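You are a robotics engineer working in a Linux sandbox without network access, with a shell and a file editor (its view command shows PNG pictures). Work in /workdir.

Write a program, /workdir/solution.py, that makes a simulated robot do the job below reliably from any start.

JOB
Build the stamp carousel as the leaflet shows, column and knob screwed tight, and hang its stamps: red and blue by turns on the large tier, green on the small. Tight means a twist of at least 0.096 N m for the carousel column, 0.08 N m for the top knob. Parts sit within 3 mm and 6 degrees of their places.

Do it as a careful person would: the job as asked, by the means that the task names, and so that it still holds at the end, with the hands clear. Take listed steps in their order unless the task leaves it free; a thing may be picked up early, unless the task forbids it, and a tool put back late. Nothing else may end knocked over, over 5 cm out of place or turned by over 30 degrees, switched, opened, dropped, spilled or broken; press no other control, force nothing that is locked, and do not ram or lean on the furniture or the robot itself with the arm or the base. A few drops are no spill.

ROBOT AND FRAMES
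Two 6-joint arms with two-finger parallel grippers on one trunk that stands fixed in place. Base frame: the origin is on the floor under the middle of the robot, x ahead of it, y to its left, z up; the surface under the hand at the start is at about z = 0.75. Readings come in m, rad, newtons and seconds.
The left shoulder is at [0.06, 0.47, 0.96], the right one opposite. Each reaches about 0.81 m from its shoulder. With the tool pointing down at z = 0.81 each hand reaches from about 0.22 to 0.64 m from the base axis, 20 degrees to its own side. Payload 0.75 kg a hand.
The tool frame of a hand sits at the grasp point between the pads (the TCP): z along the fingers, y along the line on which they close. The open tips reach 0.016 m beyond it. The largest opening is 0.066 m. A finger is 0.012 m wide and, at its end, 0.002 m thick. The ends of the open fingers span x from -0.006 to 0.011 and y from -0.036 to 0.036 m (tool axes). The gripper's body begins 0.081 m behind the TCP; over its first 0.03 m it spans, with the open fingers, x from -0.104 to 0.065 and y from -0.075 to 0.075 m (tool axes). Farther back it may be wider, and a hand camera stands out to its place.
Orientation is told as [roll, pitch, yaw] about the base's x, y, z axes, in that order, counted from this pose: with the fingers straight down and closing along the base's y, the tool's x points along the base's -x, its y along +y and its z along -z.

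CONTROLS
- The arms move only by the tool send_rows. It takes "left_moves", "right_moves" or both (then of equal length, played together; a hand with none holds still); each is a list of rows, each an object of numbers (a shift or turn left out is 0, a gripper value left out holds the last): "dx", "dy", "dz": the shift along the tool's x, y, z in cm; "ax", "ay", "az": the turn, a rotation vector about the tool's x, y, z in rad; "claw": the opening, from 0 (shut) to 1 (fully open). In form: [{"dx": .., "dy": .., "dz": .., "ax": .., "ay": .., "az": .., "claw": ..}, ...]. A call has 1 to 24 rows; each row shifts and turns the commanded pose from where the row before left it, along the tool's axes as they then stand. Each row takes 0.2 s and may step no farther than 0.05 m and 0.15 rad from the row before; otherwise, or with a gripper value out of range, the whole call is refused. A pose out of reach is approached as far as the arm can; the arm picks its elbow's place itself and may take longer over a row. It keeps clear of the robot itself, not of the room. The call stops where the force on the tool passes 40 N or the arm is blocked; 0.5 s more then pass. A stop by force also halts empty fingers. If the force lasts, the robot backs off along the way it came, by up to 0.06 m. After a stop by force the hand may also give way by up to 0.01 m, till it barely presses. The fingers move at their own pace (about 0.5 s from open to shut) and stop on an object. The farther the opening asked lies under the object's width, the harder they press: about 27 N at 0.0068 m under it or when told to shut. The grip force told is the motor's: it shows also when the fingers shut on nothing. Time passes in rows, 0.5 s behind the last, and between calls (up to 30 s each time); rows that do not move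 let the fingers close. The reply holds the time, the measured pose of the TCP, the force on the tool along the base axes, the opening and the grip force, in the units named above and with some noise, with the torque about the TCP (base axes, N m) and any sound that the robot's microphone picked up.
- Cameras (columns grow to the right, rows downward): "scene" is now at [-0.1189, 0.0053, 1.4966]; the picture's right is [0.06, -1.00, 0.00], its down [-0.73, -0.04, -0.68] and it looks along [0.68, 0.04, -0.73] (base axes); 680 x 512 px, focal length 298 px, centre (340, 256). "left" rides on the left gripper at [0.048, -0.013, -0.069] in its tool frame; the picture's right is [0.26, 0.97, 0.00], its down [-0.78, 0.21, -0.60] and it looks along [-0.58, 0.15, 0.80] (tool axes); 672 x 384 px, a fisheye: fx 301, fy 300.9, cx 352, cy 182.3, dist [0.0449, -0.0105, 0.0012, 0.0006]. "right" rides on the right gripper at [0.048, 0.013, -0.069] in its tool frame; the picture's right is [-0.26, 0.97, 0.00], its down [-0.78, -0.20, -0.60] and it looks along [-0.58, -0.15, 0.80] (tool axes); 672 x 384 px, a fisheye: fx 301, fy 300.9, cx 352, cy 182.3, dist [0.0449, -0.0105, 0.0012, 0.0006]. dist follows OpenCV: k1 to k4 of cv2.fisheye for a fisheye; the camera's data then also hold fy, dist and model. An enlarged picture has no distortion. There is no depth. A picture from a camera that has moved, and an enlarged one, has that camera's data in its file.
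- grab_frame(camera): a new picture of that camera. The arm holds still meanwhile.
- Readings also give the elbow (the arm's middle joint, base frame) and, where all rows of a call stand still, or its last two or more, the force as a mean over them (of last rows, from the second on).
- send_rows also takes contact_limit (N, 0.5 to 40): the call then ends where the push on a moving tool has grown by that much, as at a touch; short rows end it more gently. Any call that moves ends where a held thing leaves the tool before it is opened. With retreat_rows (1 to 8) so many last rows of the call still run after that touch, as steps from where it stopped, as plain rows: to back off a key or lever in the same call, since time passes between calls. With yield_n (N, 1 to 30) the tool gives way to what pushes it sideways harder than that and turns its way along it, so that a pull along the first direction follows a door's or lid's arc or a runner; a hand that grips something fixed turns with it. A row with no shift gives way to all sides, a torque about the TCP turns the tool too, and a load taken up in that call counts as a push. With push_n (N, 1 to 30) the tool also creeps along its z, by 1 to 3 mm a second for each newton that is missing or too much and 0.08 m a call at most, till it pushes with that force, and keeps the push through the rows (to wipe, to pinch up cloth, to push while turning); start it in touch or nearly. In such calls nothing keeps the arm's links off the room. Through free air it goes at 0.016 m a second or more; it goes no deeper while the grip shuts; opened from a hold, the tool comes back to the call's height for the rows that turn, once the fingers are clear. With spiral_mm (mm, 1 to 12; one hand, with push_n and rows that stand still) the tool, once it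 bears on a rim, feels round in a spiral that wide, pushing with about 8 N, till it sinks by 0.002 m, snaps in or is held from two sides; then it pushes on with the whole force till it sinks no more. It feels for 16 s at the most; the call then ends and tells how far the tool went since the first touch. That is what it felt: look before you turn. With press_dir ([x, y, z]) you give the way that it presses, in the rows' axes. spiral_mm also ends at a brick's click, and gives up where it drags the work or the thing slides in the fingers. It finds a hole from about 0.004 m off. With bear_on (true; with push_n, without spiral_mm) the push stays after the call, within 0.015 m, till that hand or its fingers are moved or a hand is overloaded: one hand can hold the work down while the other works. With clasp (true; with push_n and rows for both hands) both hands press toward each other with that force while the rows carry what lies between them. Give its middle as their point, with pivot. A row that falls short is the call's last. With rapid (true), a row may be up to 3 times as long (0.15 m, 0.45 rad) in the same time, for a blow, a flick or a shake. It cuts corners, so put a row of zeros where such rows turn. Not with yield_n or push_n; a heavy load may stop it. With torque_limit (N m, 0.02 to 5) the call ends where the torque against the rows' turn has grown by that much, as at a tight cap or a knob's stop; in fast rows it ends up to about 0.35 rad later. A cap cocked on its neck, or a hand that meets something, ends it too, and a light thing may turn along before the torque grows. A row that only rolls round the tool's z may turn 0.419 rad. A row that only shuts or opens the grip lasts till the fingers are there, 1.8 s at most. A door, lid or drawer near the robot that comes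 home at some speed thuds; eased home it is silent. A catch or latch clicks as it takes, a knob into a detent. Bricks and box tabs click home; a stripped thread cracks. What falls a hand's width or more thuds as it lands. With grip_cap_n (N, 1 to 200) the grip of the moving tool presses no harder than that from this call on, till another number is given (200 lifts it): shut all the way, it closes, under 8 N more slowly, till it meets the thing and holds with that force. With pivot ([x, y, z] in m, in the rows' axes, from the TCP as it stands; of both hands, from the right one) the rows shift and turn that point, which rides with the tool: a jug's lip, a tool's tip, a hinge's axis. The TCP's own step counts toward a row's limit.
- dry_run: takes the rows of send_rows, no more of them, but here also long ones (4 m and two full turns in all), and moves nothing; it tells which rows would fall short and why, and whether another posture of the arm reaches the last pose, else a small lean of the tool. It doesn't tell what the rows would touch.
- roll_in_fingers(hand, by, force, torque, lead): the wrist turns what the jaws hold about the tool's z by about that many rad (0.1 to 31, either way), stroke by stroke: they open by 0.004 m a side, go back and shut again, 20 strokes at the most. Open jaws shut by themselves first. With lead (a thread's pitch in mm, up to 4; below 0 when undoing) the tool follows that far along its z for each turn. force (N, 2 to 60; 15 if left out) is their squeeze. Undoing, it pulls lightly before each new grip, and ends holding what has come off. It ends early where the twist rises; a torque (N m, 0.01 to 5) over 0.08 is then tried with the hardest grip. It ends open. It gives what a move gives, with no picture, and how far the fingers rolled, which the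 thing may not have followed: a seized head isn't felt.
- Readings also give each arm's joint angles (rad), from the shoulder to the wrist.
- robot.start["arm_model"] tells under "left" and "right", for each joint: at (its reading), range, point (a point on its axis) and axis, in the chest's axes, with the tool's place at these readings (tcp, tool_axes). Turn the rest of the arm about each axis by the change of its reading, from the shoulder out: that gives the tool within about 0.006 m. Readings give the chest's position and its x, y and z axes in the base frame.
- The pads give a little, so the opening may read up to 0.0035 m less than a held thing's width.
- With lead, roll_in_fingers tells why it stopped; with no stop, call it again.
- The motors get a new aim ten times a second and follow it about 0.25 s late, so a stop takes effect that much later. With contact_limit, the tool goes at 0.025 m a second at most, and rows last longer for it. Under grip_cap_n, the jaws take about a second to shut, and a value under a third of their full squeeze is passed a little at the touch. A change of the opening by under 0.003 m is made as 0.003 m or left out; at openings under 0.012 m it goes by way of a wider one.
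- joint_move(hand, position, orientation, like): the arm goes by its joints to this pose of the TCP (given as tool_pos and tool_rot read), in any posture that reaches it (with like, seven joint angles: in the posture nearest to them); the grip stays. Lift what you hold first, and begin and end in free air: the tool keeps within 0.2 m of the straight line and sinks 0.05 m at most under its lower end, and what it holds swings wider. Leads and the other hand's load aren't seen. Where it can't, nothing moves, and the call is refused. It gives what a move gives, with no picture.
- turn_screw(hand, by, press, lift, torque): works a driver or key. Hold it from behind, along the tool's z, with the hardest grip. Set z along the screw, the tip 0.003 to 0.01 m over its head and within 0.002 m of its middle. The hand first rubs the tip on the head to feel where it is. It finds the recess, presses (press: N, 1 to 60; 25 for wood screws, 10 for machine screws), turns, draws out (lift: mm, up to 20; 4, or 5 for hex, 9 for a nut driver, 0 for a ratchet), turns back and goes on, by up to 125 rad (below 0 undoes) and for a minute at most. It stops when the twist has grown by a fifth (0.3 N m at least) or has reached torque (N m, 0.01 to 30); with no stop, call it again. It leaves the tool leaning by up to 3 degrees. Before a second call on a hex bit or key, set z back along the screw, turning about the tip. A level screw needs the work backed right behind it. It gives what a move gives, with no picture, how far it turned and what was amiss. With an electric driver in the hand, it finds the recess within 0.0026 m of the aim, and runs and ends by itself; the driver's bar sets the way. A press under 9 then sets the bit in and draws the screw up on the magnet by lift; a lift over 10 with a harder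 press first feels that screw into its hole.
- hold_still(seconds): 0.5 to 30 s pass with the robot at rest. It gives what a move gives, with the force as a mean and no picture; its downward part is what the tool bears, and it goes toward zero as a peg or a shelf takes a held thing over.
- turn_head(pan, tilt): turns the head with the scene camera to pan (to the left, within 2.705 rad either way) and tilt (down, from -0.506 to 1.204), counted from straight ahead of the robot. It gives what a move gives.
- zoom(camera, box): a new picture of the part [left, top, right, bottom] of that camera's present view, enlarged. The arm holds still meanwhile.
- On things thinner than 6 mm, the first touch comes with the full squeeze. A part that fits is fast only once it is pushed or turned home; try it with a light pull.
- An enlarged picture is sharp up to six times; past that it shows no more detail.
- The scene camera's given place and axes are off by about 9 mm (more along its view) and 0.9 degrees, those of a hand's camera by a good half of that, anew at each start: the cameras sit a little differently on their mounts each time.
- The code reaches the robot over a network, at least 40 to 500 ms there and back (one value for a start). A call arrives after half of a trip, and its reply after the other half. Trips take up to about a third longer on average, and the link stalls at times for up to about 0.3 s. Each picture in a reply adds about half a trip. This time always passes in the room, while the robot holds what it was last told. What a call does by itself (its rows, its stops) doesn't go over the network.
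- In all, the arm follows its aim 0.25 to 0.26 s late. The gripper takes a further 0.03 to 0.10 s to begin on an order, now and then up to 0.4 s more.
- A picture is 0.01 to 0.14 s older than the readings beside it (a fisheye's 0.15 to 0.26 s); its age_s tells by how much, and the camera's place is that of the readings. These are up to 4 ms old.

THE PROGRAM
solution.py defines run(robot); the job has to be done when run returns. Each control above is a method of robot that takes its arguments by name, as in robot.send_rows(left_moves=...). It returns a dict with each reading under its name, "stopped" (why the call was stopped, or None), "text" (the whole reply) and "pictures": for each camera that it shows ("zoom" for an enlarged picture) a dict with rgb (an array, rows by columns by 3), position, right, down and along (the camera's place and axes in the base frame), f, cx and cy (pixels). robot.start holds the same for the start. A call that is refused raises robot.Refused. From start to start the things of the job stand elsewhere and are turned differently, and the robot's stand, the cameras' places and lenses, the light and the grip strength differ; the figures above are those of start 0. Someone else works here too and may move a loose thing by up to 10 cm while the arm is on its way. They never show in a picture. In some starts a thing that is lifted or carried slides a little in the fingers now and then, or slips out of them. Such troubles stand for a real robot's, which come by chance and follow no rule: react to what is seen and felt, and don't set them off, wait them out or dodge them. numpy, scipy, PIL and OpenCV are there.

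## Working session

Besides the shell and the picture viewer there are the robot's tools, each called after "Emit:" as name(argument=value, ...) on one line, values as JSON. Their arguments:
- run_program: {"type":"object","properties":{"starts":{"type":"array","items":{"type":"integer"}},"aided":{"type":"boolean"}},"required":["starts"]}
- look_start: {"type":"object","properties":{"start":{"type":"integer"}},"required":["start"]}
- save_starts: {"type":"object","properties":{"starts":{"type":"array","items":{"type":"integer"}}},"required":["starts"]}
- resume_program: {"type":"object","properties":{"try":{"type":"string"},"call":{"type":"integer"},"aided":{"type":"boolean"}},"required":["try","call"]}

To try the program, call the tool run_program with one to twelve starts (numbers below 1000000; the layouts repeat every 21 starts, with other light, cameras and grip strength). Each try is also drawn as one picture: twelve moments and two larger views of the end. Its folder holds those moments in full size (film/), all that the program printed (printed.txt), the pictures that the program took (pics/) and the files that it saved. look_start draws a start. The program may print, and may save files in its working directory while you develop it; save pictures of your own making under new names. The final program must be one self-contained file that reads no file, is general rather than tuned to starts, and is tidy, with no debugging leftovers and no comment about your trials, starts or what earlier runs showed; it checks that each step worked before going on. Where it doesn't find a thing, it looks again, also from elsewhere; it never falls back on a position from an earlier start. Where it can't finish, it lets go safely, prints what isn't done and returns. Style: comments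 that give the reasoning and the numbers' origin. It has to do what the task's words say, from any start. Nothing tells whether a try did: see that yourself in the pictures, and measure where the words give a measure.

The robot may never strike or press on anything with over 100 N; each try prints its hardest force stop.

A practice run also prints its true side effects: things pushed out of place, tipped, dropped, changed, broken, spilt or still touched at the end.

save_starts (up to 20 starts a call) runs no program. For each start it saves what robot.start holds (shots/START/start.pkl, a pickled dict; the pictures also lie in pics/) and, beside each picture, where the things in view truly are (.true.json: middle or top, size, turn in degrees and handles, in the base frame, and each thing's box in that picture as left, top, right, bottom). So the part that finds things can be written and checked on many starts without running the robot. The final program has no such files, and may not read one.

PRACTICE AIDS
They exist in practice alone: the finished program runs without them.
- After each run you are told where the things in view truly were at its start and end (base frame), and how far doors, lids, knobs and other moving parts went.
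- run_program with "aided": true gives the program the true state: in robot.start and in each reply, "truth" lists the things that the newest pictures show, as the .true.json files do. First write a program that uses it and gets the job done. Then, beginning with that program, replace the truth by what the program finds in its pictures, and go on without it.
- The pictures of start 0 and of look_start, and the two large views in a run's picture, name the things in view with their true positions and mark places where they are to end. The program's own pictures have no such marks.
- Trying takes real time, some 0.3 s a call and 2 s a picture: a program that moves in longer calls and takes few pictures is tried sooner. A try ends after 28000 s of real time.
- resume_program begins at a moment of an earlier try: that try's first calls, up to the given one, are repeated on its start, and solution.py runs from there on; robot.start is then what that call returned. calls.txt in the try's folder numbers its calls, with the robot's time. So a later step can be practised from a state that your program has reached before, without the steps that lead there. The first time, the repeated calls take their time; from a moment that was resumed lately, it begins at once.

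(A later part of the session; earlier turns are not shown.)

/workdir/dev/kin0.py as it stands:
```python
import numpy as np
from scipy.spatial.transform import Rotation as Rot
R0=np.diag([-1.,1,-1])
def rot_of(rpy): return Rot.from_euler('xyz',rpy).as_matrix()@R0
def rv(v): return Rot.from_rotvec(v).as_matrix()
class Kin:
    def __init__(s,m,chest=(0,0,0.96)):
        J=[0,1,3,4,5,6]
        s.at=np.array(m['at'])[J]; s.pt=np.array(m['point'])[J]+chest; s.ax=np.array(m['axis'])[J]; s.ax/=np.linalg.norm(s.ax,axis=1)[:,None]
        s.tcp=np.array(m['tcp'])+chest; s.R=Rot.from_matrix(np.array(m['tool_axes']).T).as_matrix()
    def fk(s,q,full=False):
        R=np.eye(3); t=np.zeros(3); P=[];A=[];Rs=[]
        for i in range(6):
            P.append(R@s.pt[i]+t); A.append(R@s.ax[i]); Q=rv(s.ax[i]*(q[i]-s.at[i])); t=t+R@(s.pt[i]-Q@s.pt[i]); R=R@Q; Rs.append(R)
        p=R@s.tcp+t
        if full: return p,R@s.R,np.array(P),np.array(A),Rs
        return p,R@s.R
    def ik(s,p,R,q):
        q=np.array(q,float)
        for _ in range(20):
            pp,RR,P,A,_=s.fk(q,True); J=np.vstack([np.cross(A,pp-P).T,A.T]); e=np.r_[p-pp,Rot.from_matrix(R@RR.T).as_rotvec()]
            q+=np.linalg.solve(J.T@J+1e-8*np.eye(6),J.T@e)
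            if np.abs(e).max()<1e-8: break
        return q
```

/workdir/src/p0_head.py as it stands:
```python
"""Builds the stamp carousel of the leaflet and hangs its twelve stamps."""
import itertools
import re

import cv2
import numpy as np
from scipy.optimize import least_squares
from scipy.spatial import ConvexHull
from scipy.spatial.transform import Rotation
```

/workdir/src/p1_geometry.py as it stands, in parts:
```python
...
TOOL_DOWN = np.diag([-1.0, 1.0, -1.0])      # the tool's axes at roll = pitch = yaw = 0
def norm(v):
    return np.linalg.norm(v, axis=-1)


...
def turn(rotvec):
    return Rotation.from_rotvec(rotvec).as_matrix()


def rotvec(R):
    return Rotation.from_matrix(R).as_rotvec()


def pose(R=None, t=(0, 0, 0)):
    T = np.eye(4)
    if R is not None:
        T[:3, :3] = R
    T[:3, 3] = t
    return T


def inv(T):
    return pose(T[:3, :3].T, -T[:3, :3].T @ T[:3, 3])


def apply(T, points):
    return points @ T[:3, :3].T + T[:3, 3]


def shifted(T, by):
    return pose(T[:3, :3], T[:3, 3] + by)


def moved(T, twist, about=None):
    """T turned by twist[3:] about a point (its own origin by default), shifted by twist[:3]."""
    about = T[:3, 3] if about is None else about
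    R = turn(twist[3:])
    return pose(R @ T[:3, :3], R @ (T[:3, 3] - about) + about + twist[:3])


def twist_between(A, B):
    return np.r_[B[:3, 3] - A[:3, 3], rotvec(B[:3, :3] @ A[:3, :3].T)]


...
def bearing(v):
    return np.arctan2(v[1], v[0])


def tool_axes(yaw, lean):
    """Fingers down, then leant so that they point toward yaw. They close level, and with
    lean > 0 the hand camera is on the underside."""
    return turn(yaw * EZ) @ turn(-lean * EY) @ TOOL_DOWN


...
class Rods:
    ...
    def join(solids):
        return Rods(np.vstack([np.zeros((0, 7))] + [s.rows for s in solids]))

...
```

```bash
cd /workdir && cat > src/p3_kinematics.py <<'E'


# --------------------------------------------------------------------------------------
# An arm's kinematics. Its six angles are counted here as: waist about the vertical, upper
# arm from the vertical, elbow bend, forearm roll, wrist pitch, hand roll.
# --------------------------------------------------------------------------------------
def about(axis, angle):
    """Rotations about y (1) or z (2) for an array of angles."""
    R = np.zeros(np.shape(angle) + (3, 3))
    i, j = (axis + 1) % 3, (axis + 2) % 3
    R[..., axis, axis] = 1
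    R[..., i, i] = R[..., j, j] = np.cos(angle)
    R[..., j, i], R[..., i, j] = np.sin(angle), -np.sin(angle)
    return R


class Chain:
    """Lengths and limits come from the robot's own model; poses are in the base frame."""

    def __init__(self, model, chest):
        joints = [i for i, axis in enumerate(model["axis"]) if any(axis)]
        points = np.array(model["point"])[joints] + chest
        tool = pose(np.array(model["tool_axes"]).T, np.array(model["tcp"]) + chest)
        self.shoulder = points[1]
        self.lengths = norm(np.diff([points[1], points[2], points[4], tool[:3, 3]], axis=0))
        now = self.angles(tool)
        sense = np.sign((self.links(now)[2] * np.array(model["axis"])[joints]).sum(1))
        travel = np.array(model["range"])[joints] - np.array(model["at"])[joints, None]
        self.limits = np.sort(now[:, None] + sense[:, None] * travel).T

    def links(self, q):
        """The tool's axes, the places of elbow, wrist and TCP, and the joints' axes."""
        q = np.moveaxis(q, -1, 0)
        waist = about(2, q[0])
        upper = waist @ about(1, q[1])
        fore = upper @ about(1, q[2]) @ about(2, q[3])
        hand = fore @ about(1, q[4]) @ about(2, q[5])
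        ways = np.stack([upper[..., 2], fore[..., 2], hand[..., 2]], axis=-2)
        axes = np.stack([waist[..., 2], waist[..., 1], waist[..., 1],
                         fore[..., 2], fore[..., 1], hand[..., 2]], axis=-2)
        return hand, self.shoulder + np.cumsum(ways * self.lengths[:, None], axis=-2), axes

    def tool(self, q):
        hand, points, _ = self.links(q)
        return pose(hand, points[..., 2, :])

    def angles(self, T):
        """Elbow up and wrist pitched forward; not a number where the wrist is out of reach."""
        upper, fore, hand = self.lengths
        x, y, z = np.moveaxis(T[..., :3, 3] - hand * T[..., :3, 2] - self.shoulder, -1, 0)
        cos = (x * x + y * y + z * z - upper ** 2 - fore ** 2) / (2 * upper * fore)
        bend = np.arccos(np.where(np.abs(cos) < 1, cos, np.nan))
        waist = np.arctan2(y, x)
        tip = (np.arctan2(np.hypot(x, y), z)
               - np.arctan2(fore * np.sin(bend), upper + fore * np.cos(bend)))
        W = np.swapaxes(about(2, waist) @ about(1, tip + bend), -1, -2) @ T[..., :3, :3]
        return np.stack([waist, tip, bend, np.arctan2(W[..., 1, 2], W[..., 0, 2]),
                         np.arccos(np.clip(W[..., 2, 2], -1, 1)),
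                         np.arctan2(W[..., 2, 1], -W[..., 2, 0])], axis=-1)
E
python3 - <<'E'
import re
s=open('/workdir/src/p1_geometry.py').read()
s=s.replace('''    T = np.eye(4)
    if R is not None:
        T[:3, :3] = R
    T[:3, 3] = t
    return T
''','''    R = np.eye(3) if R is None else R
    T = np.zeros(np.broadcast_shapes(R.shape[:-2], np.shape(t)[:-1]) + (4, 4))
    T[..., :3, :3], T[..., :3, 3], T[..., 3, 3] = R, t, 1
    return T
''')
s=s.replace('''    return pose(T[:3, :3].T, -T[:3, :3].T @ T[:3, 3])
''','''    return np.linalg.inv(T)
''')
s=s.replace('''    return points @ T[:3, :3].T + T[:3, 3]
''','''    """Points in another frame; a stack of poses gives a stack of them."""
    shift = T[:3, 3] if T.ndim == 2 else T[..., None, :3, 3]
    return points @ np.swapaxes(T[..., :3, :3], -1, -2) + shift
''')
s=s.replace('''    return pose(T[:3, :3], T[:3, 3] + by)
''','''    return pose(T[..., :3, :3], T[..., :3, 3] + by)
''')
s=s.replace('''def moved(T, twist, about=None):
    """T turned by twist[3:] about a point (its own origin by default), shifted by twist[:3]."""
    about = T[:3, 3] if about is None else about
    R = turn(twist[3:])
    return pose(R @ T[:3, :3], R @ (T[:3, 3] - about) + about + twist[:3])
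''','''def moved(T, twist, pivot=None):
    """T turned by twist[3:] about a point (its own origin by default), shifted by twist[:3]."""
    pivot = T[:3, 3] if pivot is None else pivot
    R = turn(twist[3:])
    return pose(R @ T[:3, :3], R @ (T[:3, 3] - pivot) + pivot + twist[:3])
''')
open('/workdir/src/p1_geometry.py','w').write(s)
E
cat > /tmp/t.py <<'E'
import sys,pickle; sys.path.insert(0,'dev')
exec(''.join(open(f'src/{n}.py').read() for n in('p0_head','p1_geometry','p3_kinematics')))
from kin0 import rot_of
np.set_printoptions(precision=1,suppress=True,linewidth=200)
for d in('runs/006_start0','runs/006_start13'):
  L=pickle.load(open(d+'/log.pkl','rb')); S=L['start']
  for h in('left','right'):
    C=Chain(S['arm_model'][h],np.array([0,0,.96])); 
    if d[-1]=='0': print(C.lengths*1e3,np.degrees(C.limits))
    qc=np.array([C.angles(pose(l['cmd'][h][1],l['cmd'][h][0])) for l in L['log']]); qr=np.array([C.angles(pose(rot_of(l[h+'_tool_rot']),l[h+'_tool_pos'])) for l in L['log']])
    dq=np.diff(qr,axis=0); e=(qc-qr)[1:]*1e3; ok=np.abs(e).max(1)<60
    out=[]
    for j in range(6):
        m=ok&(np.abs(dq[:,j])>0.04); A=np.c_[np.ones(m.sum()),np.sign(dq[m,j])]; x=np.linalg.lstsq(A,e[m,j],rcond=None)[0]; out.append((*x,np.std(e[m,j]-A@x),m.sum()))
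    print(d,h); print(np.array(out).T)
E
python3 /tmp/t.py; cat dev/x2.py | head -50
```

```text
[305.9 300.  199.8] [[-175.   -92.8   -9.2 -175.  -105.  -175.1]
 [ 175.    81.2  166.8  175.   126.   174.9]]
runs/006_start0 left
[[-0.4  1.4 -0.4  6.8 -2.7 -5.7]
 [ 1.5  6.9  5.4  7.5  5.3  5.7]
 [ 4.6  8.6  9.   4.3  7.   5.9]
 [28.  12.  22.  22.  22.  28. ]]
[305.9 300.  199.7] [[-175.   -92.8   -9.2 -175.  -105.  -174.9]
 [ 175.    81.2  166.8  175.   126.   175.1]]
runs/006_start0 right
[[-1.1 -4.2 -2.  -2.1 -0.6  0.7]
 [ 1.2 14.7 12.8  5.9  8.6  4. ]
 [ 2.8  3.   5.5  8.3  4.5  6.7]
 [ 9.  27.  31.  21.  32.  32. ]]
runs/006_start13 left
[[ -6.2   7.3 -10.3 -10.   -2.3   0.3]
 [ -7.3  11.1 -10.3  10.    2.3   0.3]
 [  0.    0.    7.6   0.    0.   13.4]
 [  2.    2.    2.    1.    1.    2. ]]
runs/006_start13 right
[[ 0.3 -0.8 -5.  -7.4 -0.2  3.4]
 [ 0.2 10.7  8.5  7.5  6.8  0. ]
 [ 6.1  7.1  9.3 13.8  5.  12.7]
 [19.  22.  36.  28.  35.  34. ]]
def run(robot):
    x=X(robot)
    try:
        a=rows_to(*x.cmd['left'],np.array([0.2,0.68,1.08]),aim(0,0),step=0.048); b=rows_to(*x.cmd['right'],np.array([0.2,-0.62,1.08]),aim(0,0),step=0.048)
        n=max(len(a),len(b)); a+=[{}]*(n-len(a)); b+=[{}]*(n-len(b))
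        x.note('park',robot.send_rows(left_moves=[dict(dx=0,**{k:v for k,v in r.items() if k!='dx'}) if not r else r for r in a],right_moves=[dict(dx=0) if not r else r for r in b]))
        x.pic('scene')
        c=robot.start['pictures']['scene']
        P=np.array([[xx,yy,zz] for xx in(0.17,0.66) for yy in(-0.52,0.72) for zz in (0.75,0.8)]); d=P-c['position']
        u=c['cx']+c['f']*(d@c['right'])/(d@c['along']); v=c['cy']+c['f']*(d@c['down'])/(d@c['along'])
        print(u.min(),u.max(),v.min(),v.max())
        w=150; vm=(v.min()+v.max())/2; um=(u.min()+u.max())/2
        for k in(-1,0,1):
            p=x.pic('scene',[round(um+k*w-w/2),round(vm-w/2),round(um+k*w-w/2)+w,round(vm-w/2)+w]); print(p['rgb'].shape,p['f'],p['cx'],p['cy'])
    finally: x.save()
```

```bash
cd /workdir && cat > dev/x4.py <<'E'

import pickle
def tool_of(r,h): return pose(Rotation.from_euler('xyz',r[h+'_tool_rot']).as_matrix()@TOOL_DOWN,r[h+'_tool_pos'])
def run(robot):
    S=robot.start; log=[]; rng=np.random.default_rng(0)
    try:
      for h,sg in(('left',1),('right',-1)):
        C=Chain(S['arm_model'][h],np.array(S['chest position'])); st=dict(T=tool_of(S,h)); st['q']=C.angles(st['T'])
        def note(tag,r):
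            log.append(dict(h=h,tag=tag,t=r['t'],cmd=st['q'].copy(),q=C.angles(tool_of(r,h)),F=r[h+'_force'],M=r[h+'_ft_torque'],text=r['text'],stopped=r['stopped']))
        def send(qs,tag):
            rows=[]
            for q in qs:
                T=C.tool(q); D=inv(st['T'])@T; st['T']=T; st['q']=np.array(q)
                rows.append(dict(zip(('dx','dy','dz','ax','ay','az'),map(float,np.r_[D[:3,3]*100,rotvec(D[:3,:3])]))))
            for i in range(0,len(rows),24): r=robot.send_rows(**{h+'_moves':rows[i:i+24]})
            note(tag,r)
        def go(q,tag):
            n=int(np.abs(q-st['q']).max()/0.04)+1; send(np.linspace(st['q'],q,n+1)[1:],tag)
        note('start',robot.hold_still(seconds=2))
        park=C.angles(pose(tool_axes(0,0.2),[.25,sg*.62,1.05]))
        for p,lean in(((.42,.42,1.0),0),((.44,.06,1.0),.3),((.3,.5,.95),.3)):
            p=np.array(p)*[1,sg,1]; q0=C.angles(pose(tool_axes(bearing(p-C.shoulder),lean),p)); go(q0,'go')
            for k in range(8):
                go(q0+rng.choice([-1,1],6)*0.025*(1+k%3)/1.5,'step')
                if k%4==3:
                    for s in(.5,1,3,10): note('hold',robot.hold_still(seconds=s))
            for rep in(1,2):
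              for k in range(5):
                d=rng.choice([-1,1],6); go(q0+d*0.04,'pre'); amp=np.array([10,24,20,14,14,10])*1e-3
                send([q0+d*amp*a for a in(-1,.8,-.6,.45,-.3,.15,0) for _ in range(rep)],f'dither{rep}')
            go(q0-0.04,'pre'); go(q0,'ramp')
            for k in range(1,6): send([q0+k*0.002],'ramp')
            for k in range(1,13): send([q0+0.01-k*0.003],'back')
        go(park,'go')
    finally: pickle.dump(log,open('log.pkl','wb'))
E
cat src/p0_head.py src/p1_geometry.py src/p3_kinematics.py dev/x4.py > solution.py
```

```text
(no output)
```

Emit:
run_program(starts=[0,1])

```text
start 0: the program crashed; ended at 58 s after 24 calls; force stops 0; side effects: none; picture: runs/007_start0/film.png
truly, at the start (base frame, m): brass bush middle [0.319, 0.189, 0.767], turned -80.0 degrees; brass bush middle [0.39, 0.265, 0.767], turned -90.0 degrees; spacer sleeve middle [0.54, 0.4, 0.787], turned -90.0 degrees; large tier middle [0.401, 0.4, 0.771], turned -68.0 degrees; small tier middle [0.511, 0.288, 0.77], turned -45.0 degrees; red round stamp middle [0.409, -0.05, 0.795], turned -90.0 degrees; blue round stamp middle [0.361, 0.005, 0.795], turned 112.0 degrees; red round stamp middle [0.455, -0.097, 0.795], turned 135.0 degrees; blue round stamp middle [0.395, -0.181, 0.795], turned -170.0 degrees; red round stamp middle [0.351, -0.253, 0.783], turned 72.0 degrees; blue round stamp middle [0.511, -0.067, 0.795], turned -143.0 degrees; red round stamp middle [0.343, -0.05, 0.795], turned -90.0 degrees; blue round stamp middle [0.406, -0.124, 0.795], turned -93.0 degrees; green round stamp middle [0.475, 0.008, 0.795], turned -90.0 degrees; green round stamp middle [0.343, -0.108, 0.795], turned -90.0 degrees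; green round stamp middle [0.501, -0.255, 0.762], turned 5.0 degrees
truly, at the end (base frame, m): brass bush middle [0.319, 0.189, 0.767], turned -80.0 degrees; brass bush middle [0.39, 0.265, 0.767], turned -90.0 degrees; spacer sleeve middle [0.54, 0.4, 0.787], turned -90.0 degrees; large tier middle [0.401, 0.4, 0.771], turned -68.0 degrees; small tier middle [0.511, 0.288, 0.77], turned -45.0 degrees; red round stamp middle [0.409, -0.05, 0.795], turned -90.0 degrees; blue round stamp middle [0.361, 0.005, 0.795], turned 112.0 degrees; red round stamp middle [0.455, -0.097, 0.795], turned 135.0 degrees; blue round stamp middle [0.395, -0.181, 0.795], turned -170.0 degrees; red round stamp middle [0.351, -0.253, 0.783], turned 72.0 degrees; blue round stamp middle [0.511, -0.067, 0.795], turned -143.0 degrees; red round stamp middle [0.343, -0.05, 0.795], turned -90.0 degrees; blue round stamp middle [0.406, -0.124, 0.795], turned -93.0 degrees; green round stamp middle [0.475, 0.008, 0.795], turned -90.0 degrees; green round stamp middle [0.343, -0.108, 0.795], turned -90.0 degrees; green round stamp middle [0.501, -0.255, 0.762], turned 5.0 degrees
Traceback (most recent call last):
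  File "solution.py", line 292, in run
    send([q0+d*amp*a for a in(-1,.8,-.6,.45,-.3,.15,0) for _ in range(rep)],f'dither{rep}')
    ~~~~^^^^^^^^^^^^^^^^^^^^^^^^^^^^^^^^^^^^^^^^^^^^^^^^^^^^^^^^^^^^^^^^^^^^^^^^^^^^^^^^^^^
  File "solution.py", line 277, in send
    for i in range(0,len(rows),24): r=robot.send_rows(**{h+'_moves':rows[i:i+24]})
                                      ~~~~~~~~~~~~~~~^^^^^^^^^^^^^^^^^^^^^^^^^^^^^
Refused: row 1 steps farther than a row can; nothing moved

start 1: the program crashed; ended at 57 s after 25 calls; force stops 0; side effects: none; picture: runs/007_start1/film.png
truly, at the start (base frame, m): brass bush middle [0.337, 0.168, 0.767], turned -90.0 degrees; brass bush middle [0.39, 0.165, 0.767], turned -90.0 degrees; spacer sleeve middle [0.547, 0.418, 0.775], turned 84.0 degrees; large tier middle [0.401, 0.3, 0.771], turned -68.0 degrees; small tier middle [0.511, 0.188, 0.77], turned -45.0 degrees; red round stamp middle [0.409, -0.15, 0.795], turned -90.0 degrees; blue round stamp middle [0.351, -0.076, 0.795], turned -81.0 degrees; red round stamp middle [0.521, -0.197, 0.795], turned 49.0 degrees; blue round stamp middle [0.402, -0.308, 0.783], turned -98.0 degrees; red round stamp middle [0.333, -0.317, 0.783], turned -62.0 degrees; blue round stamp middle [0.452, -0.176, 0.795], turned 162.0 degrees; red round stamp middle [0.361, -0.149, 0.795], turned 147.0 degrees; blue round stamp middle [0.409, -0.208, 0.795], turned -90.0 degrees; green round stamp middle [0.492, -0.129, 0.795], turned -105.0 degrees; green round stamp middle [0.343, -0.208, 0.795], turned -90.0 degrees; green round stamp middle [0.502, -0.313, 0.783], turned -136.0 degrees
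truly, at the end (base frame, m): brass bush middle [0.337, 0.168, 0.767], turned -90.0 degrees; brass bush middle [0.39, 0.165, 0.767], turned -90.0 degrees; spacer sleeve middle [0.547, 0.418, 0.775], turned 84.0 degrees; large tier middle [0.401, 0.3, 0.771], turned -68.0 degrees; small tier middle [0.511, 0.188, 0.77], turned -45.0 degrees; red round stamp middle [0.409, -0.15, 0.795], turned -90.0 degrees; blue round stamp middle [0.351, -0.076, 0.795], turned -81.0 degrees; red round stamp middle [0.521, -0.197, 0.795], turned 49.0 degrees; blue round stamp middle [0.402, -0.308, 0.783], turned -98.0 degrees; red round stamp middle [0.333, -0.317, 0.783], turned -62.0 degrees; blue round stamp middle [0.452, -0.176, 0.795], turned 162.0 degrees; red round stamp middle [0.361, -0.149, 0.795], turned 147.0 degrees; blue round stamp middle [0.409, -0.208, 0.795], turned -90.0 degrees; green round stamp middle [0.492, -0.129, 0.795], turned -105.0 degrees; green round stamp middle [0.343, -0.208, 0.795], turned -90.0 degrees; green round stamp middle [0.502, -0.313, 0.783], turned -136.0 degrees
Traceback (most recent call last):
  File "solution.py", line 292, in run
    send([q0+d*amp*a for a in(-1,.8,-.6,.45,-.3,.15,0) for _ in range(rep)],f'dither{rep}')
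    ~~~~^^^^^^^^^^^^^^^^^^^^^^^^^^^^^^^^^^^^^^^^^^^^^^^^^^^^^^^^^^^^^^^^^^^^^^^^^^^^^^^^^^^
  File "solution.py", line 277, in send
    for i in range(0,len(rows),24): r=robot.send_rows(**{h+'_moves':rows[i:i+24]})
                                      ~~~~~~~~~~~~~~~^^^^^^^^^^^^^^^^^^^^^^^^^^^^^
Refused: row 1 steps farther than a row can; nothing moved
```

```bash
cd /workdir && sed -i 's/go(q0+d\*0.04,.pre.); amp/go(q0+d*0.04,"pre"); go(q0,"pre"); amp/; s/max()\/0.04)+1/max()\/0.03)+1/' dev/x4.py && cat src/p0_head.py src/p1_geometry.py src/p3_kinematics.py dev/x4.py > solution.py; cat > /tmp/t.py <<'E'
import pickle,numpy as np
np.set_printoptions(precision=1,suppress=True,linewidth=200)
L=pickle.load(open('runs/007_start0/log.pkl','rb'))
for l in L: print(l['tag'],round(l['t'],1),(l['cmd']-l['q'])*1e3,np.array(l['F']),np.array(l['M'])*100)
print(L[3]['text'])
E
python3 /tmp/t.py
```

```text
start 2.6 [-0.2 -0.7  1.   1.5 -1.5 -0.1] [-0.5 -1.2  0.5] [ 2. -2.  3.]
go 7.7 [ -2.2 -17.    5.   12.2  -1.1  -4.6] [ 3.5 -0.4 -0.4] [ 0.  8. -3.]
step 8.5 [ -1.1   0.9   5.1   8.    0.9 -11.7] [0.5 0.  1.2] [ 6.  6. -2.]
step 9.5 [ -4.8 -15.9 -11.8  17.6   7.   -0.5] [ 0.1  0.4 -2.1] [-5. -9.  2.]
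step 10.7 [ -4.1   9.6   0.4  14.8   7.9 -10.2] [ 0.4 -0.4  1. ] [ 0. -5.  2.]
step 11.8 [ -6.6 -12.  -16.2   9.    1.8  -5.6] [ 0.2  0.2 -1. ] [7. 6. 0.]
hold 12.9 [ -5.8 -11.9 -14.3   7.9   0.8  -6.7] [ 0.7  0.4 -1. ] [ 0.  8. -3.]
hold 14.5 [ -6.  -11.9 -12.6   7.9   1.   -5.8] [ 0.5  0.  -0.6] [4. 5. 1.]
hold 18.2 [ -5.  -10.6 -10.6   7.9   0.8  -4.9] [ 0.6 -0.3 -1.4] [ 3.  5. -1.]
hold 28.8 [-5.3 -9.  -5.7  9.9  0.3 -5.5] [-0.7  0.8 -1.2] [ 1. -7.  2.]
step 29.9 [-6.1  3.5  5.6  9.7  3.5 -3.5] [ 0.9 -0.2  1.5] [5. 3. 0.]
step 31.1 [ -0.8 -13.5 -11.4  13.9  -5.9   0.1] [ 0.1 -0.5 -1.5] [-2.  8.  2.]
step 32.2 [-3.2  5.2  5.4  6.   3.6 -8.2] [0.4 0.1 0.6] [ 1. -6. -1.]
step 33.2 [ -4.9 -11.4  -8.3  12.6   4.    6.2] [-0.2  0.  -1.5] [-3. -7.  3.]
hold 34.4 [ -5.1 -11.5  -6.9  12.6   1.7   1.9] [ 0.2  0.8 -2.3] [-5. -9. -2.]
hold 36.0 [ -4.4 -11.1  -5.7  10.6   1.2   2.9] [-0.9 -0.1 -1.8] [-2. -8.  2.]
hold 39.6 [-4.2 -9.9 -4.8 10.7  1.1  3.1] [-0.4  0.3 -0.8] [-4. -7.  0.]
hold 50.2 [-3.6 -8.4 -1.9 10.8 -0.3  2.6] [ 0.2 -0.3 -0.6] [-6. -5.  0.]
pre 51.3 [ 1.1  4.3  3.7  5.2 -2.4  0.6] [ 0.  -0.2  1.2] [ 4. 11. -1.]
dither1 53.5 [-2.9 -7.  -5.7 10.1  1.6 -7. ] [ 0.4 -0.5 -0.4] [-4.  4.  1.]
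pre 54.5 [ -4.2  10.3 -15.1  17.9   7.7  -3.7] [-3.3  0.3 -1.6] [-3. -9.  2.]
dither1 56.5 [ -3.5 -10.   -2.3  11.2   1.2  -7.8] [ 2.5 -1.2  1. ] [ 1.  8. -2.]
pre 57.6 [ -4.1   2.    7.2  13.5   4.3 -12.8] [0.9 0.5 1.5] [-2. -9.  3.]
t: 9.5
left_tool_pos: [0.4183, 0.4129, 1.0127]
left_tool_rot: [0.016, -0.012, -0.203]
left_force: [0.1, 0.4, -2.1]
left_ft_torque: [-0.05, -0.09, 0.02]
left_finger_gap: 0.0661
left_grip_force: 0.1
left_joint angles: [0.166, 0.016, 0.0, 1.712, -0.016, 1.403, -0.033]
left_elbow: [0.1229, 0.4589, 1.2589]
right_tool_pos: [0.345, -0.0701, 0.9736]
right_tool_rot: [-0.016, 0.009, 0.005]
right_force: [1.5, 1.7, 0.8]
right_ft_torque: [-0.02, 0.05, -0.01]
right_finger_gap: 0.0661
right_grip_force: 0.0
right_joint angles: [0.953, 0.497, 0.0, 1.147, -0.002, 1.515, 0.946]
right_elbow: [0.173, -0.311, 1.1951]
left joints allow a turn about the tool's z of: [2.967, -2.967]
chest position: [-0.0002, 0.0, 0.96]
chest axes: [[1.0, 0.0, 0.0], [0.0, 1.0, 0.0], [0.0, 0.0, 1.0]]
head pan, tilt: [0.061, 0.824]
```

Emit:
run_program(starts=[0,1])

```text
start 0: the program ran to its end; ended at 718 s after 406 calls; force stops 0; side effects: none; picture: runs/008_start0/film.png
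truly, at the start (base frame, m): brass bush middle [0.319, 0.189, 0.767], turned -80.0 degrees; brass bush middle [0.39, 0.265, 0.767], turned -90.0 degrees; spacer sleeve middle [0.54, 0.4, 0.787], turned -90.0 degrees; large tier middle [0.401, 0.4, 0.771], turned -68.0 degrees; small tier middle [0.511, 0.288, 0.77], turned -45.0 degrees; red round stamp middle [0.409, -0.05, 0.795], turned -90.0 degrees; blue round stamp middle [0.361, 0.005, 0.795], turned 112.0 degrees; red round stamp middle [0.455, -0.097, 0.795], turned 135.0 degrees; blue round stamp middle [0.395, -0.181, 0.795], turned -170.0 degrees; red round stamp middle [0.351, -0.253, 0.783], turned 72.0 degrees; blue round stamp middle [0.511, -0.067, 0.795], turned -143.0 degrees; red round stamp middle [0.343, -0.05, 0.795], turned -90.0 degrees; blue round stamp middle [0.406, -0.124, 0.795], turned -93.0 degrees; green round stamp middle [0.475, 0.008, 0.795], turned -90.0 degrees; green round stamp middle [0.343, -0.108, 0.795], turned -90.0 degrees; green round stamp middle [0.501, -0.255, 0.762], turned 5.0 degrees
truly, at the end (base frame, m): brass bush middle [0.319, 0.189, 0.767], turned -80.0 degrees; brass bush middle [0.39, 0.265, 0.767], turned -90.0 degrees; spacer sleeve middle [0.54, 0.4, 0.787], turned -90.0 degrees; large tier middle [0.401, 0.4, 0.771], turned -68.0 degrees; small tier middle [0.511, 0.288, 0.77], turned -45.0 degrees; red round stamp middle [0.409, -0.05, 0.795], turned -90.0 degrees; blue round stamp middle [0.361, 0.005, 0.795], turned 112.0 degrees; red round stamp middle [0.455, -0.097, 0.795], turned 135.0 degrees; blue round stamp middle [0.395, -0.181, 0.795], turned -170.0 degrees; red round stamp middle [0.351, -0.253, 0.783], turned 72.0 degrees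; blue round stamp middle [0.511, -0.067, 0.795], turned -143.0 degrees; red round stamp middle [0.343, -0.05, 0.795], turned -90.0 degrees; blue round stamp middle [0.406, -0.124, 0.795], turned -93.0 degrees; green round stamp middle [0.475, 0.008, 0.795], turned -90.0 degrees; green round stamp middle [0.343, -0.108, 0.795], turned -90.0 degrees; green round stamp middle [0.501, -0.255, 0.762], turned 5.0 degrees

start 1: the program ran to its end; ended at 685 s after 406 calls; force stops 0; side effects: none; picture: runs/008_start1/film.png
truly, at the start (base frame, m): brass bush middle [0.337, 0.168, 0.767], turned -90.0 degrees; brass bush middle [0.39, 0.165, 0.767], turned -90.0 degrees; spacer sleeve middle [0.547, 0.418, 0.775], turned 84.0 degrees; large tier middle [0.401, 0.3, 0.771], turned -68.0 degrees; small tier middle [0.511, 0.188, 0.77], turned -45.0 degrees; red round stamp middle [0.409, -0.15, 0.795], turned -90.0 degrees; blue round stamp middle [0.351, -0.076, 0.795], turned -81.0 degrees; red round stamp middle [0.521, -0.197, 0.795], turned 49.0 degrees; blue round stamp middle [0.402, -0.308, 0.783], turned -98.0 degrees; red round stamp middle [0.333, -0.317, 0.783], turned -62.0 degrees; blue round stamp middle [0.452, -0.176, 0.795], turned 162.0 degrees; red round stamp middle [0.361, -0.149, 0.795], turned 147.0 degrees; blue round stamp middle [0.409, -0.208, 0.795], turned -90.0 degrees; green round stamp middle [0.492, -0.129, 0.795], turned -105.0 degrees; green round stamp middle [0.343, -0.208, 0.795], turned -90.0 degrees; green round stamp middle [0.502, -0.313, 0.783], turned -136.0 degrees
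truly, at the end (base frame, m): brass bush middle [0.337, 0.168, 0.767], turned -90.0 degrees; brass bush middle [0.39, 0.165, 0.767], turned -90.0 degrees; spacer sleeve middle [0.547, 0.418, 0.775], turned 84.0 degrees; large tier middle [0.401, 0.3, 0.771], turned -68.0 degrees; small tier middle [0.511, 0.188, 0.77], turned -45.0 degrees; red round stamp middle [0.409, -0.15, 0.795], turned -90.0 degrees; blue round stamp middle [0.351, -0.076, 0.795], turned -81.0 degrees; red round stamp middle [0.521, -0.197, 0.795], turned 49.0 degrees; blue round stamp middle [0.402, -0.308, 0.783], turned -98.0 degrees; red round stamp middle [0.333, -0.317, 0.783], turned -62.0 degrees; blue round stamp middle [0.452, -0.176, 0.795], turned 162.0 degrees; red round stamp middle [0.361, -0.149, 0.795], turned 147.0 degrees; blue round stamp middle [0.409, -0.208, 0.795], turned -90.0 degrees; green round stamp middle [0.492, -0.129, 0.795], turned -105.0 degrees; green round stamp middle [0.343, -0.208, 0.795], turned -90.0 degrees; green round stamp middle [0.502, -0.313, 0.783], turned -136.0 degrees
```

```bash
cd /workdir && cat > /tmp/t.py <<'E'
import sys,pickle; sys.path.insert(0,'dev')
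exec(''.join(open(f'src/{n}.py').read() for n in('p0_head','p1_geometry','p3_kinematics')))
np.set_printoptions(precision=1,suppress=True,linewidth=200)
for s in(0,1):
  L0=pickle.load(open(f'runs/008_start{s}/log.pkl','rb'))
  for h in('left','right'):
    L=[l for l in L0 if l['h']==h]; C=Chain(pickle.load(open(f'shots/{s}/start.pkl','rb'))['arm_model'][h],np.array([0,0,.96]))
    G=[i for i,l in enumerate(L) if l['tag']=='go']
    print('==',s,h)
    for a,b in zip(G,G[1:]):
        B=L[a:b]; E=np.array([(l['cmd']-l['q'])*1e3 for l in B]); dc=np.sign(np.diff([B[0]['cmd']]+[l['cmd'] for l in B],axis=0).round(5)); tag=np.array([l['tag'] for l in B]); m=(tag=='step')|(tag=='pre')
        up=np.array([E[m&(dc[:,j]>0),j].mean() for j in range(6)]); dn=np.array([E[m&(dc[:,j]<0),j].mean() for j in range(6)])
        sd=np.array([np.r_[E[m&(dc[:,j]>0),j]-up[j],E[m&(dc[:,j]<0),j]-dn[j]].std() for j in range(6)])
        print('mid',(up+dn)/2,'band',(up-dn)/2,'sd',sd,end=' ')
        for t in('dither1','dither2'): print(t,np.array([C.tool(l['q'])[:3,3] for l in B if l['tag']==t]).std(0)*1e3,end=' ')
        print()
        if s==0 and h=='right' and a==G[1]:
            q0=B[0]['cmd']
            for l in B:
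                if l['tag'] in('ramp','back','dither1','dither2'): print('   ',l['tag'],round((l['cmd']-q0)[0]*1e3),(l['q']-q0)*1e3)
E
python3 /tmp/t.py
```

```text
== 0 left
mid [-4.9 -5.  -3.2 13.2  1.1 -8.6] band [ 2.9 10.4  6.5  3.7  3.7  3.8] sd [2.7 2.7 3.4 2.3 3.1 3.2] dither1 [0.6 0.4 1.3] dither2 [0.6 0.6 0.8] 
mid [ 0.5 -6.  -3.2  0.  -1.1 -1.6] band [ 1.6 13.9  5.9  3.9  3.4  2.7] sd [3.4 4.6 5.1 2.  3.6 3.1] dither1 [0.4 0.7 1.7] dither2 [0.7 0.4 1.7] 
mid [-11.   -4.9  -8.7  23.4   9.3 -20.9] band [2.5 5.3 7.2 3.4 3.8 3.4] sd [4.6 3.  2.3 3.6 3.6 6.2] dither1 [0.2 0.4 0.6] dither2 [0.8 0.1 1.3] 
== 0 right
mid [  6.9  -3.9  -6.6 -15.9   3.6  10.3] band [ 2.2 11.8  8.5  3.7  4.9  3. ] sd [2.5 2.8 3.4 2.  3.  3.8] dither1 [0.7 0.6 0.4] dither2 [0.7 0.4 0.8] 
mid [ 1.2 -6.2 -2.4 -3.3 -0.5  1.6] band [ 0.6 15.3  7.   3.7  3.9  4. ] sd [1.8 3.2 6.  1.9 5.5 2.4] dither1 [0.9 0.1 1.2] dither2 [0.8 0.4 0.4] 
    dither1 0 [-1.3  3.   3.2  2.8 -2.2 -3. ]
    dither1 0 [0.7 4.2 7.2 4.7 2.5 0.3]
    dither1 0 [1.  6.9 1.1 2.5 6.  1.3]
    dither1 0 [-1.6  7.5  1.   4.8  0.4 -0. ]
    dither1 0 [ 0.7  7.9  5.8  2.1  0.3 -0.8]
    dither2 0 [-1.5  6.9  0.8  4.5  4.3  1.2]
    dither2 0 [ 1.2  7.2  3.4  2.6  1.5 -2.4]
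    dither2 0 [-2.2  8.4 -0.7  3.9 -2.7 -0.3]
    dither2 0 [-1.8  7.8  3.3  6.1 -4.1 -4.5]
    dither2 0 [ 0.   9.4 -2.5  2.8  2.1  0.2]
    ramp 0 [-0.  -9.2 -7.7 -2.6 -4.1 -3.9]
    ramp 2 [ 0.  -9.5  1.4  7.  -4.9 -1.1]
    ramp 4 [ 0.  -3.   0.7  7.   0.3 -1. ]
    ramp 6 [-0.  -1.5 -1.1 10.6  2.6 -0.2]
    ramp 8 [ 5.3  3.   0.5 10.   9.4  5.2]
    ramp 10 [ 4.8  4.4  2.5 12.3 12.1  4.1]
    back 7 [ 4.9  4.3  3.3  9.2 11.4  5.1]
    back 4 [5.3 5.4 2.4 9.  9.1 5.4]
    back 1 [3.1 5.5 2.  7.6 9.5 3.8]
    back -2 [-2.1  5.3  2.9  7.  -1.1 -1.2]
    back -5 [-5.3  4.9  4.   5.9 -4.9 -3.9]
    back -8 [-5.8  4.3  3.3 -2.1 -9.6 -5.8]
    back -11 [-11.1   3.8   2.1  -1.1 -12.9 -12.1]
    back -14 [-11.4   3.1  -7.5  -9.1 -11.8 -13.7]
    back -17 [-15.4   2.8  -8.7  -9.8 -13.3 -17.2]
    back -20 [-17.5   1.1 -11.7 -17.7 -19.8 -18.5]
    back -23 [-21.3   0.9 -16.9 -17.3 -19.5 -22.1]
    back -26 [-24.7  -2.7 -18.5 -22.5 -23.6 -25.4]
mid [ 13.1  -3.1  -9.  -29.8   6.5  26.2] band [2.8 6.1 9.4 3.1 3.3 1.9] sd [4.3 2.6 2.4 4.5 2.9 6.3] dither1 [0.9 0.2 0.4] dither2 [0.6 0.3 1.2] 
== 1 left
mid [-6.7 -6.  -6.7 14.8  2.6 -9.3] band [ 2.4 10.9  7.4  3.3  3.4  3.2] sd [2.7 3.  3.7 1.5 3.3 3.8] dither1 [1.  0.3 0.9] dither2 [1.  0.1 0.7] 
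mid [  0.1  -2.4 -10.7   3.3   2.5  -0.2] band [-0.1 14.   4.4  3.1  3.5  2.7] sd [2.5 7.  9.9 3.2 6.5 4. ] dither1 [0.5 1.1 1.5] dither2 [0.6 0.7 2. ] 
mid [-15.6  -4.4 -12.4  29.2   9.2 -28.5] band [3.7 6.4 7.  3.8 4.2 4.7] sd [4.7 3.8 3.7 3.3 4.3 4.9] dither1 [0.4 0.8 0.2] dither2 [1.1 0.8 0.9] 
== 1 right
mid [  4.4  -4.4  -3.  -12.3  -1.    7.6] band [ 1.3 10.4  7.9  4.1  4.1  2.8] sd [2.7 4.  4.5 2.1 3.5 3.9] dither1 [0.5 0.5 1.2] dither2 [0.1 0.5 0.6] 
mid [  0.7 -10.3   4.6  -0.4  -5.9   1.1] band [-0.  14.5  7.5  4.1  4.6  4.1] sd [2.6 3.1 7.1 2.9 6.2 3.3] dither1 [0.4 0.8 1.3] dither2 [0.7 0.4 1.2] 
mid [  9.7  -3.8  -7.7 -24.8   7.1  22. ] band [2.9 5.7 7.9 4.3 3.6 0.2] sd [5.3 2.7 1.9 4.2 2.9 7.2] dither1 [0.9 0.2 0.8] dither2 [0.3 0.2 0.7] 
```

```bash
cd /workdir && cat > /tmp/t.py <<'E'
import sys,pickle; sys.path.insert(0,'dev')
exec(''.join(open(f'src/{n}.py').read() for n in('p0_head','p1_geometry','p3_kinematics')))
np.set_printoptions(precision=1,suppress=True,linewidth=200)
for s in(0,1):
  L0=pickle.load(open(f'runs/008_start{s}/log.pkl','rb'))
  for h in('left','right'):
    L=[l for l in L0 if l['h']==h]; C=Chain(pickle.load(open(f'shots/{s}/start.pkl','rb'))['arm_model'][h],np.array([0,0,.96]))
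    G=[i for i,l in enumerate(L) if l['tag']=='go']
    print('==',s,h,C.tool(L[0]['q'])[:3,3]*1e3); drift=np.zeros(3); prev=L[0]['cmd']
    for a,b in zip(G,G[1:]):
        q=L[a]['cmd']; prev=L[a-1]['cmd']; n=int(np.abs(q-prev).max()/0.03)+1; T=C.tool(np.linspace(prev,q,n+1))
        for A,B in zip(T,T[1:]): d=A[:3,:3].T@(B[:3,3]-A[:3,3]); drift+=(B[:3,:3]-A[:3,:3])@d
        B=[l for l in L[a:b] if l['tag'].startswith('dither')]; E=np.array([twist_between(C.tool(l['cmd']),C.tool(l['q'])) for l in B])*1e3
        print(C.tool(q)[:3,3]*1e3,E.mean(0),E.std(0),'drift if turn first',drift*1e3)
E
python3 /tmp/t.py
```

```text
== 0 left [ 314.7  161.1 1066.8]
[ 420.2  420.  1000. ] [ -0.2  -0.6  -2.2 -11.6   6.5  -2.1] [0.6 0.5 1.2 1.1 2.8 1.6] drift if turn first [ 1.2 -0.5 -0.1]
[ 440.2   60.  1000. ] [-1.1 -0.1 -4.7  7.5  6.5 -2.5] [0.6 0.6 1.8 2.5 2.9 1.6] drift if turn first [-9.4 -0.8  1.3]
[300.2 500.  950. ] [ -1.3  -0.9  -4.1 -16.7   2.9  -0.9] [0.6 0.4 1.  1.6 2.9 2.8] drift if turn first [-18.6  -3.4   2.1]
== 0 right [345.4 -70.3 973.4]
[ 420.2 -420.  1000. ] [-0.6  0.7 -3.5 15.8  7.8 -0.1] [0.7 0.5 0.8 1.1 2.5 1.1] drift if turn first [ 1.5  0.3 -0.2]
[ 440.2  -60.  1000. ] [-0.5  0.1 -4.7 -5.   9.3  0.3] [0.9 0.4 0.9 2.8 2.6 1.9] drift if turn first [-9.1  0.5  2. ]
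[ 300.2 -500.   950. ] [-1.6  1.  -3.5 20.7  3.   1. ] [0.8 0.3 0.9 1.3 3.4 2.5] drift if turn first [-17.7   3.8   2.2]
== 1 left [ 266.4  112.1 1069.7]
[ 419.9  420.  1000. ] [ -1.   -0.1  -4.  -12.9  11.    0.9] [1.  0.2 0.9 1.9 2.9 1.3] drift if turn first [ 1.2 -0.6 -0.1]
[ 439.9   60.  1000. ] [-1.3 -0.1 -4.8  4.9  9.5 -0.6] [0.6 1.  2.1 2.5 2.6 2.7] drift if turn first [-9.4 -0.9  1.3]
[299.9 500.  950. ] [ -1.9  -1.   -4.8 -19.1   4.7  -0.3] [0.8 0.8 0.6 1.2 2.8 2.3] drift if turn first [-18.6  -3.5   2.1]
== 1 right [ 307.9 -173.  1056.9]
[ 419.9 -420.  1000. ] [-0.8  0.8 -2.9 11.5  9.3  1.9] [0.5 0.6 1.1 1.5 3.3 1.4] drift if turn first [ 1.1  0.5 -0.1]
[ 439.9  -60.  1000. ] [-0.3  0.4 -3.8 -7.8  8.   0.2] [0.7 0.7 1.3 2.  2.6 1.7] drift if turn first [-9.4  0.7  2. ]
[ 299.9 -500.   950. ] [-1.2  1.6 -3.6 17.4  5.3  2.7] [0.7 0.2 0.8 1.8 2.6 1.6] drift if turn first [-18.    4.    2.3]
```

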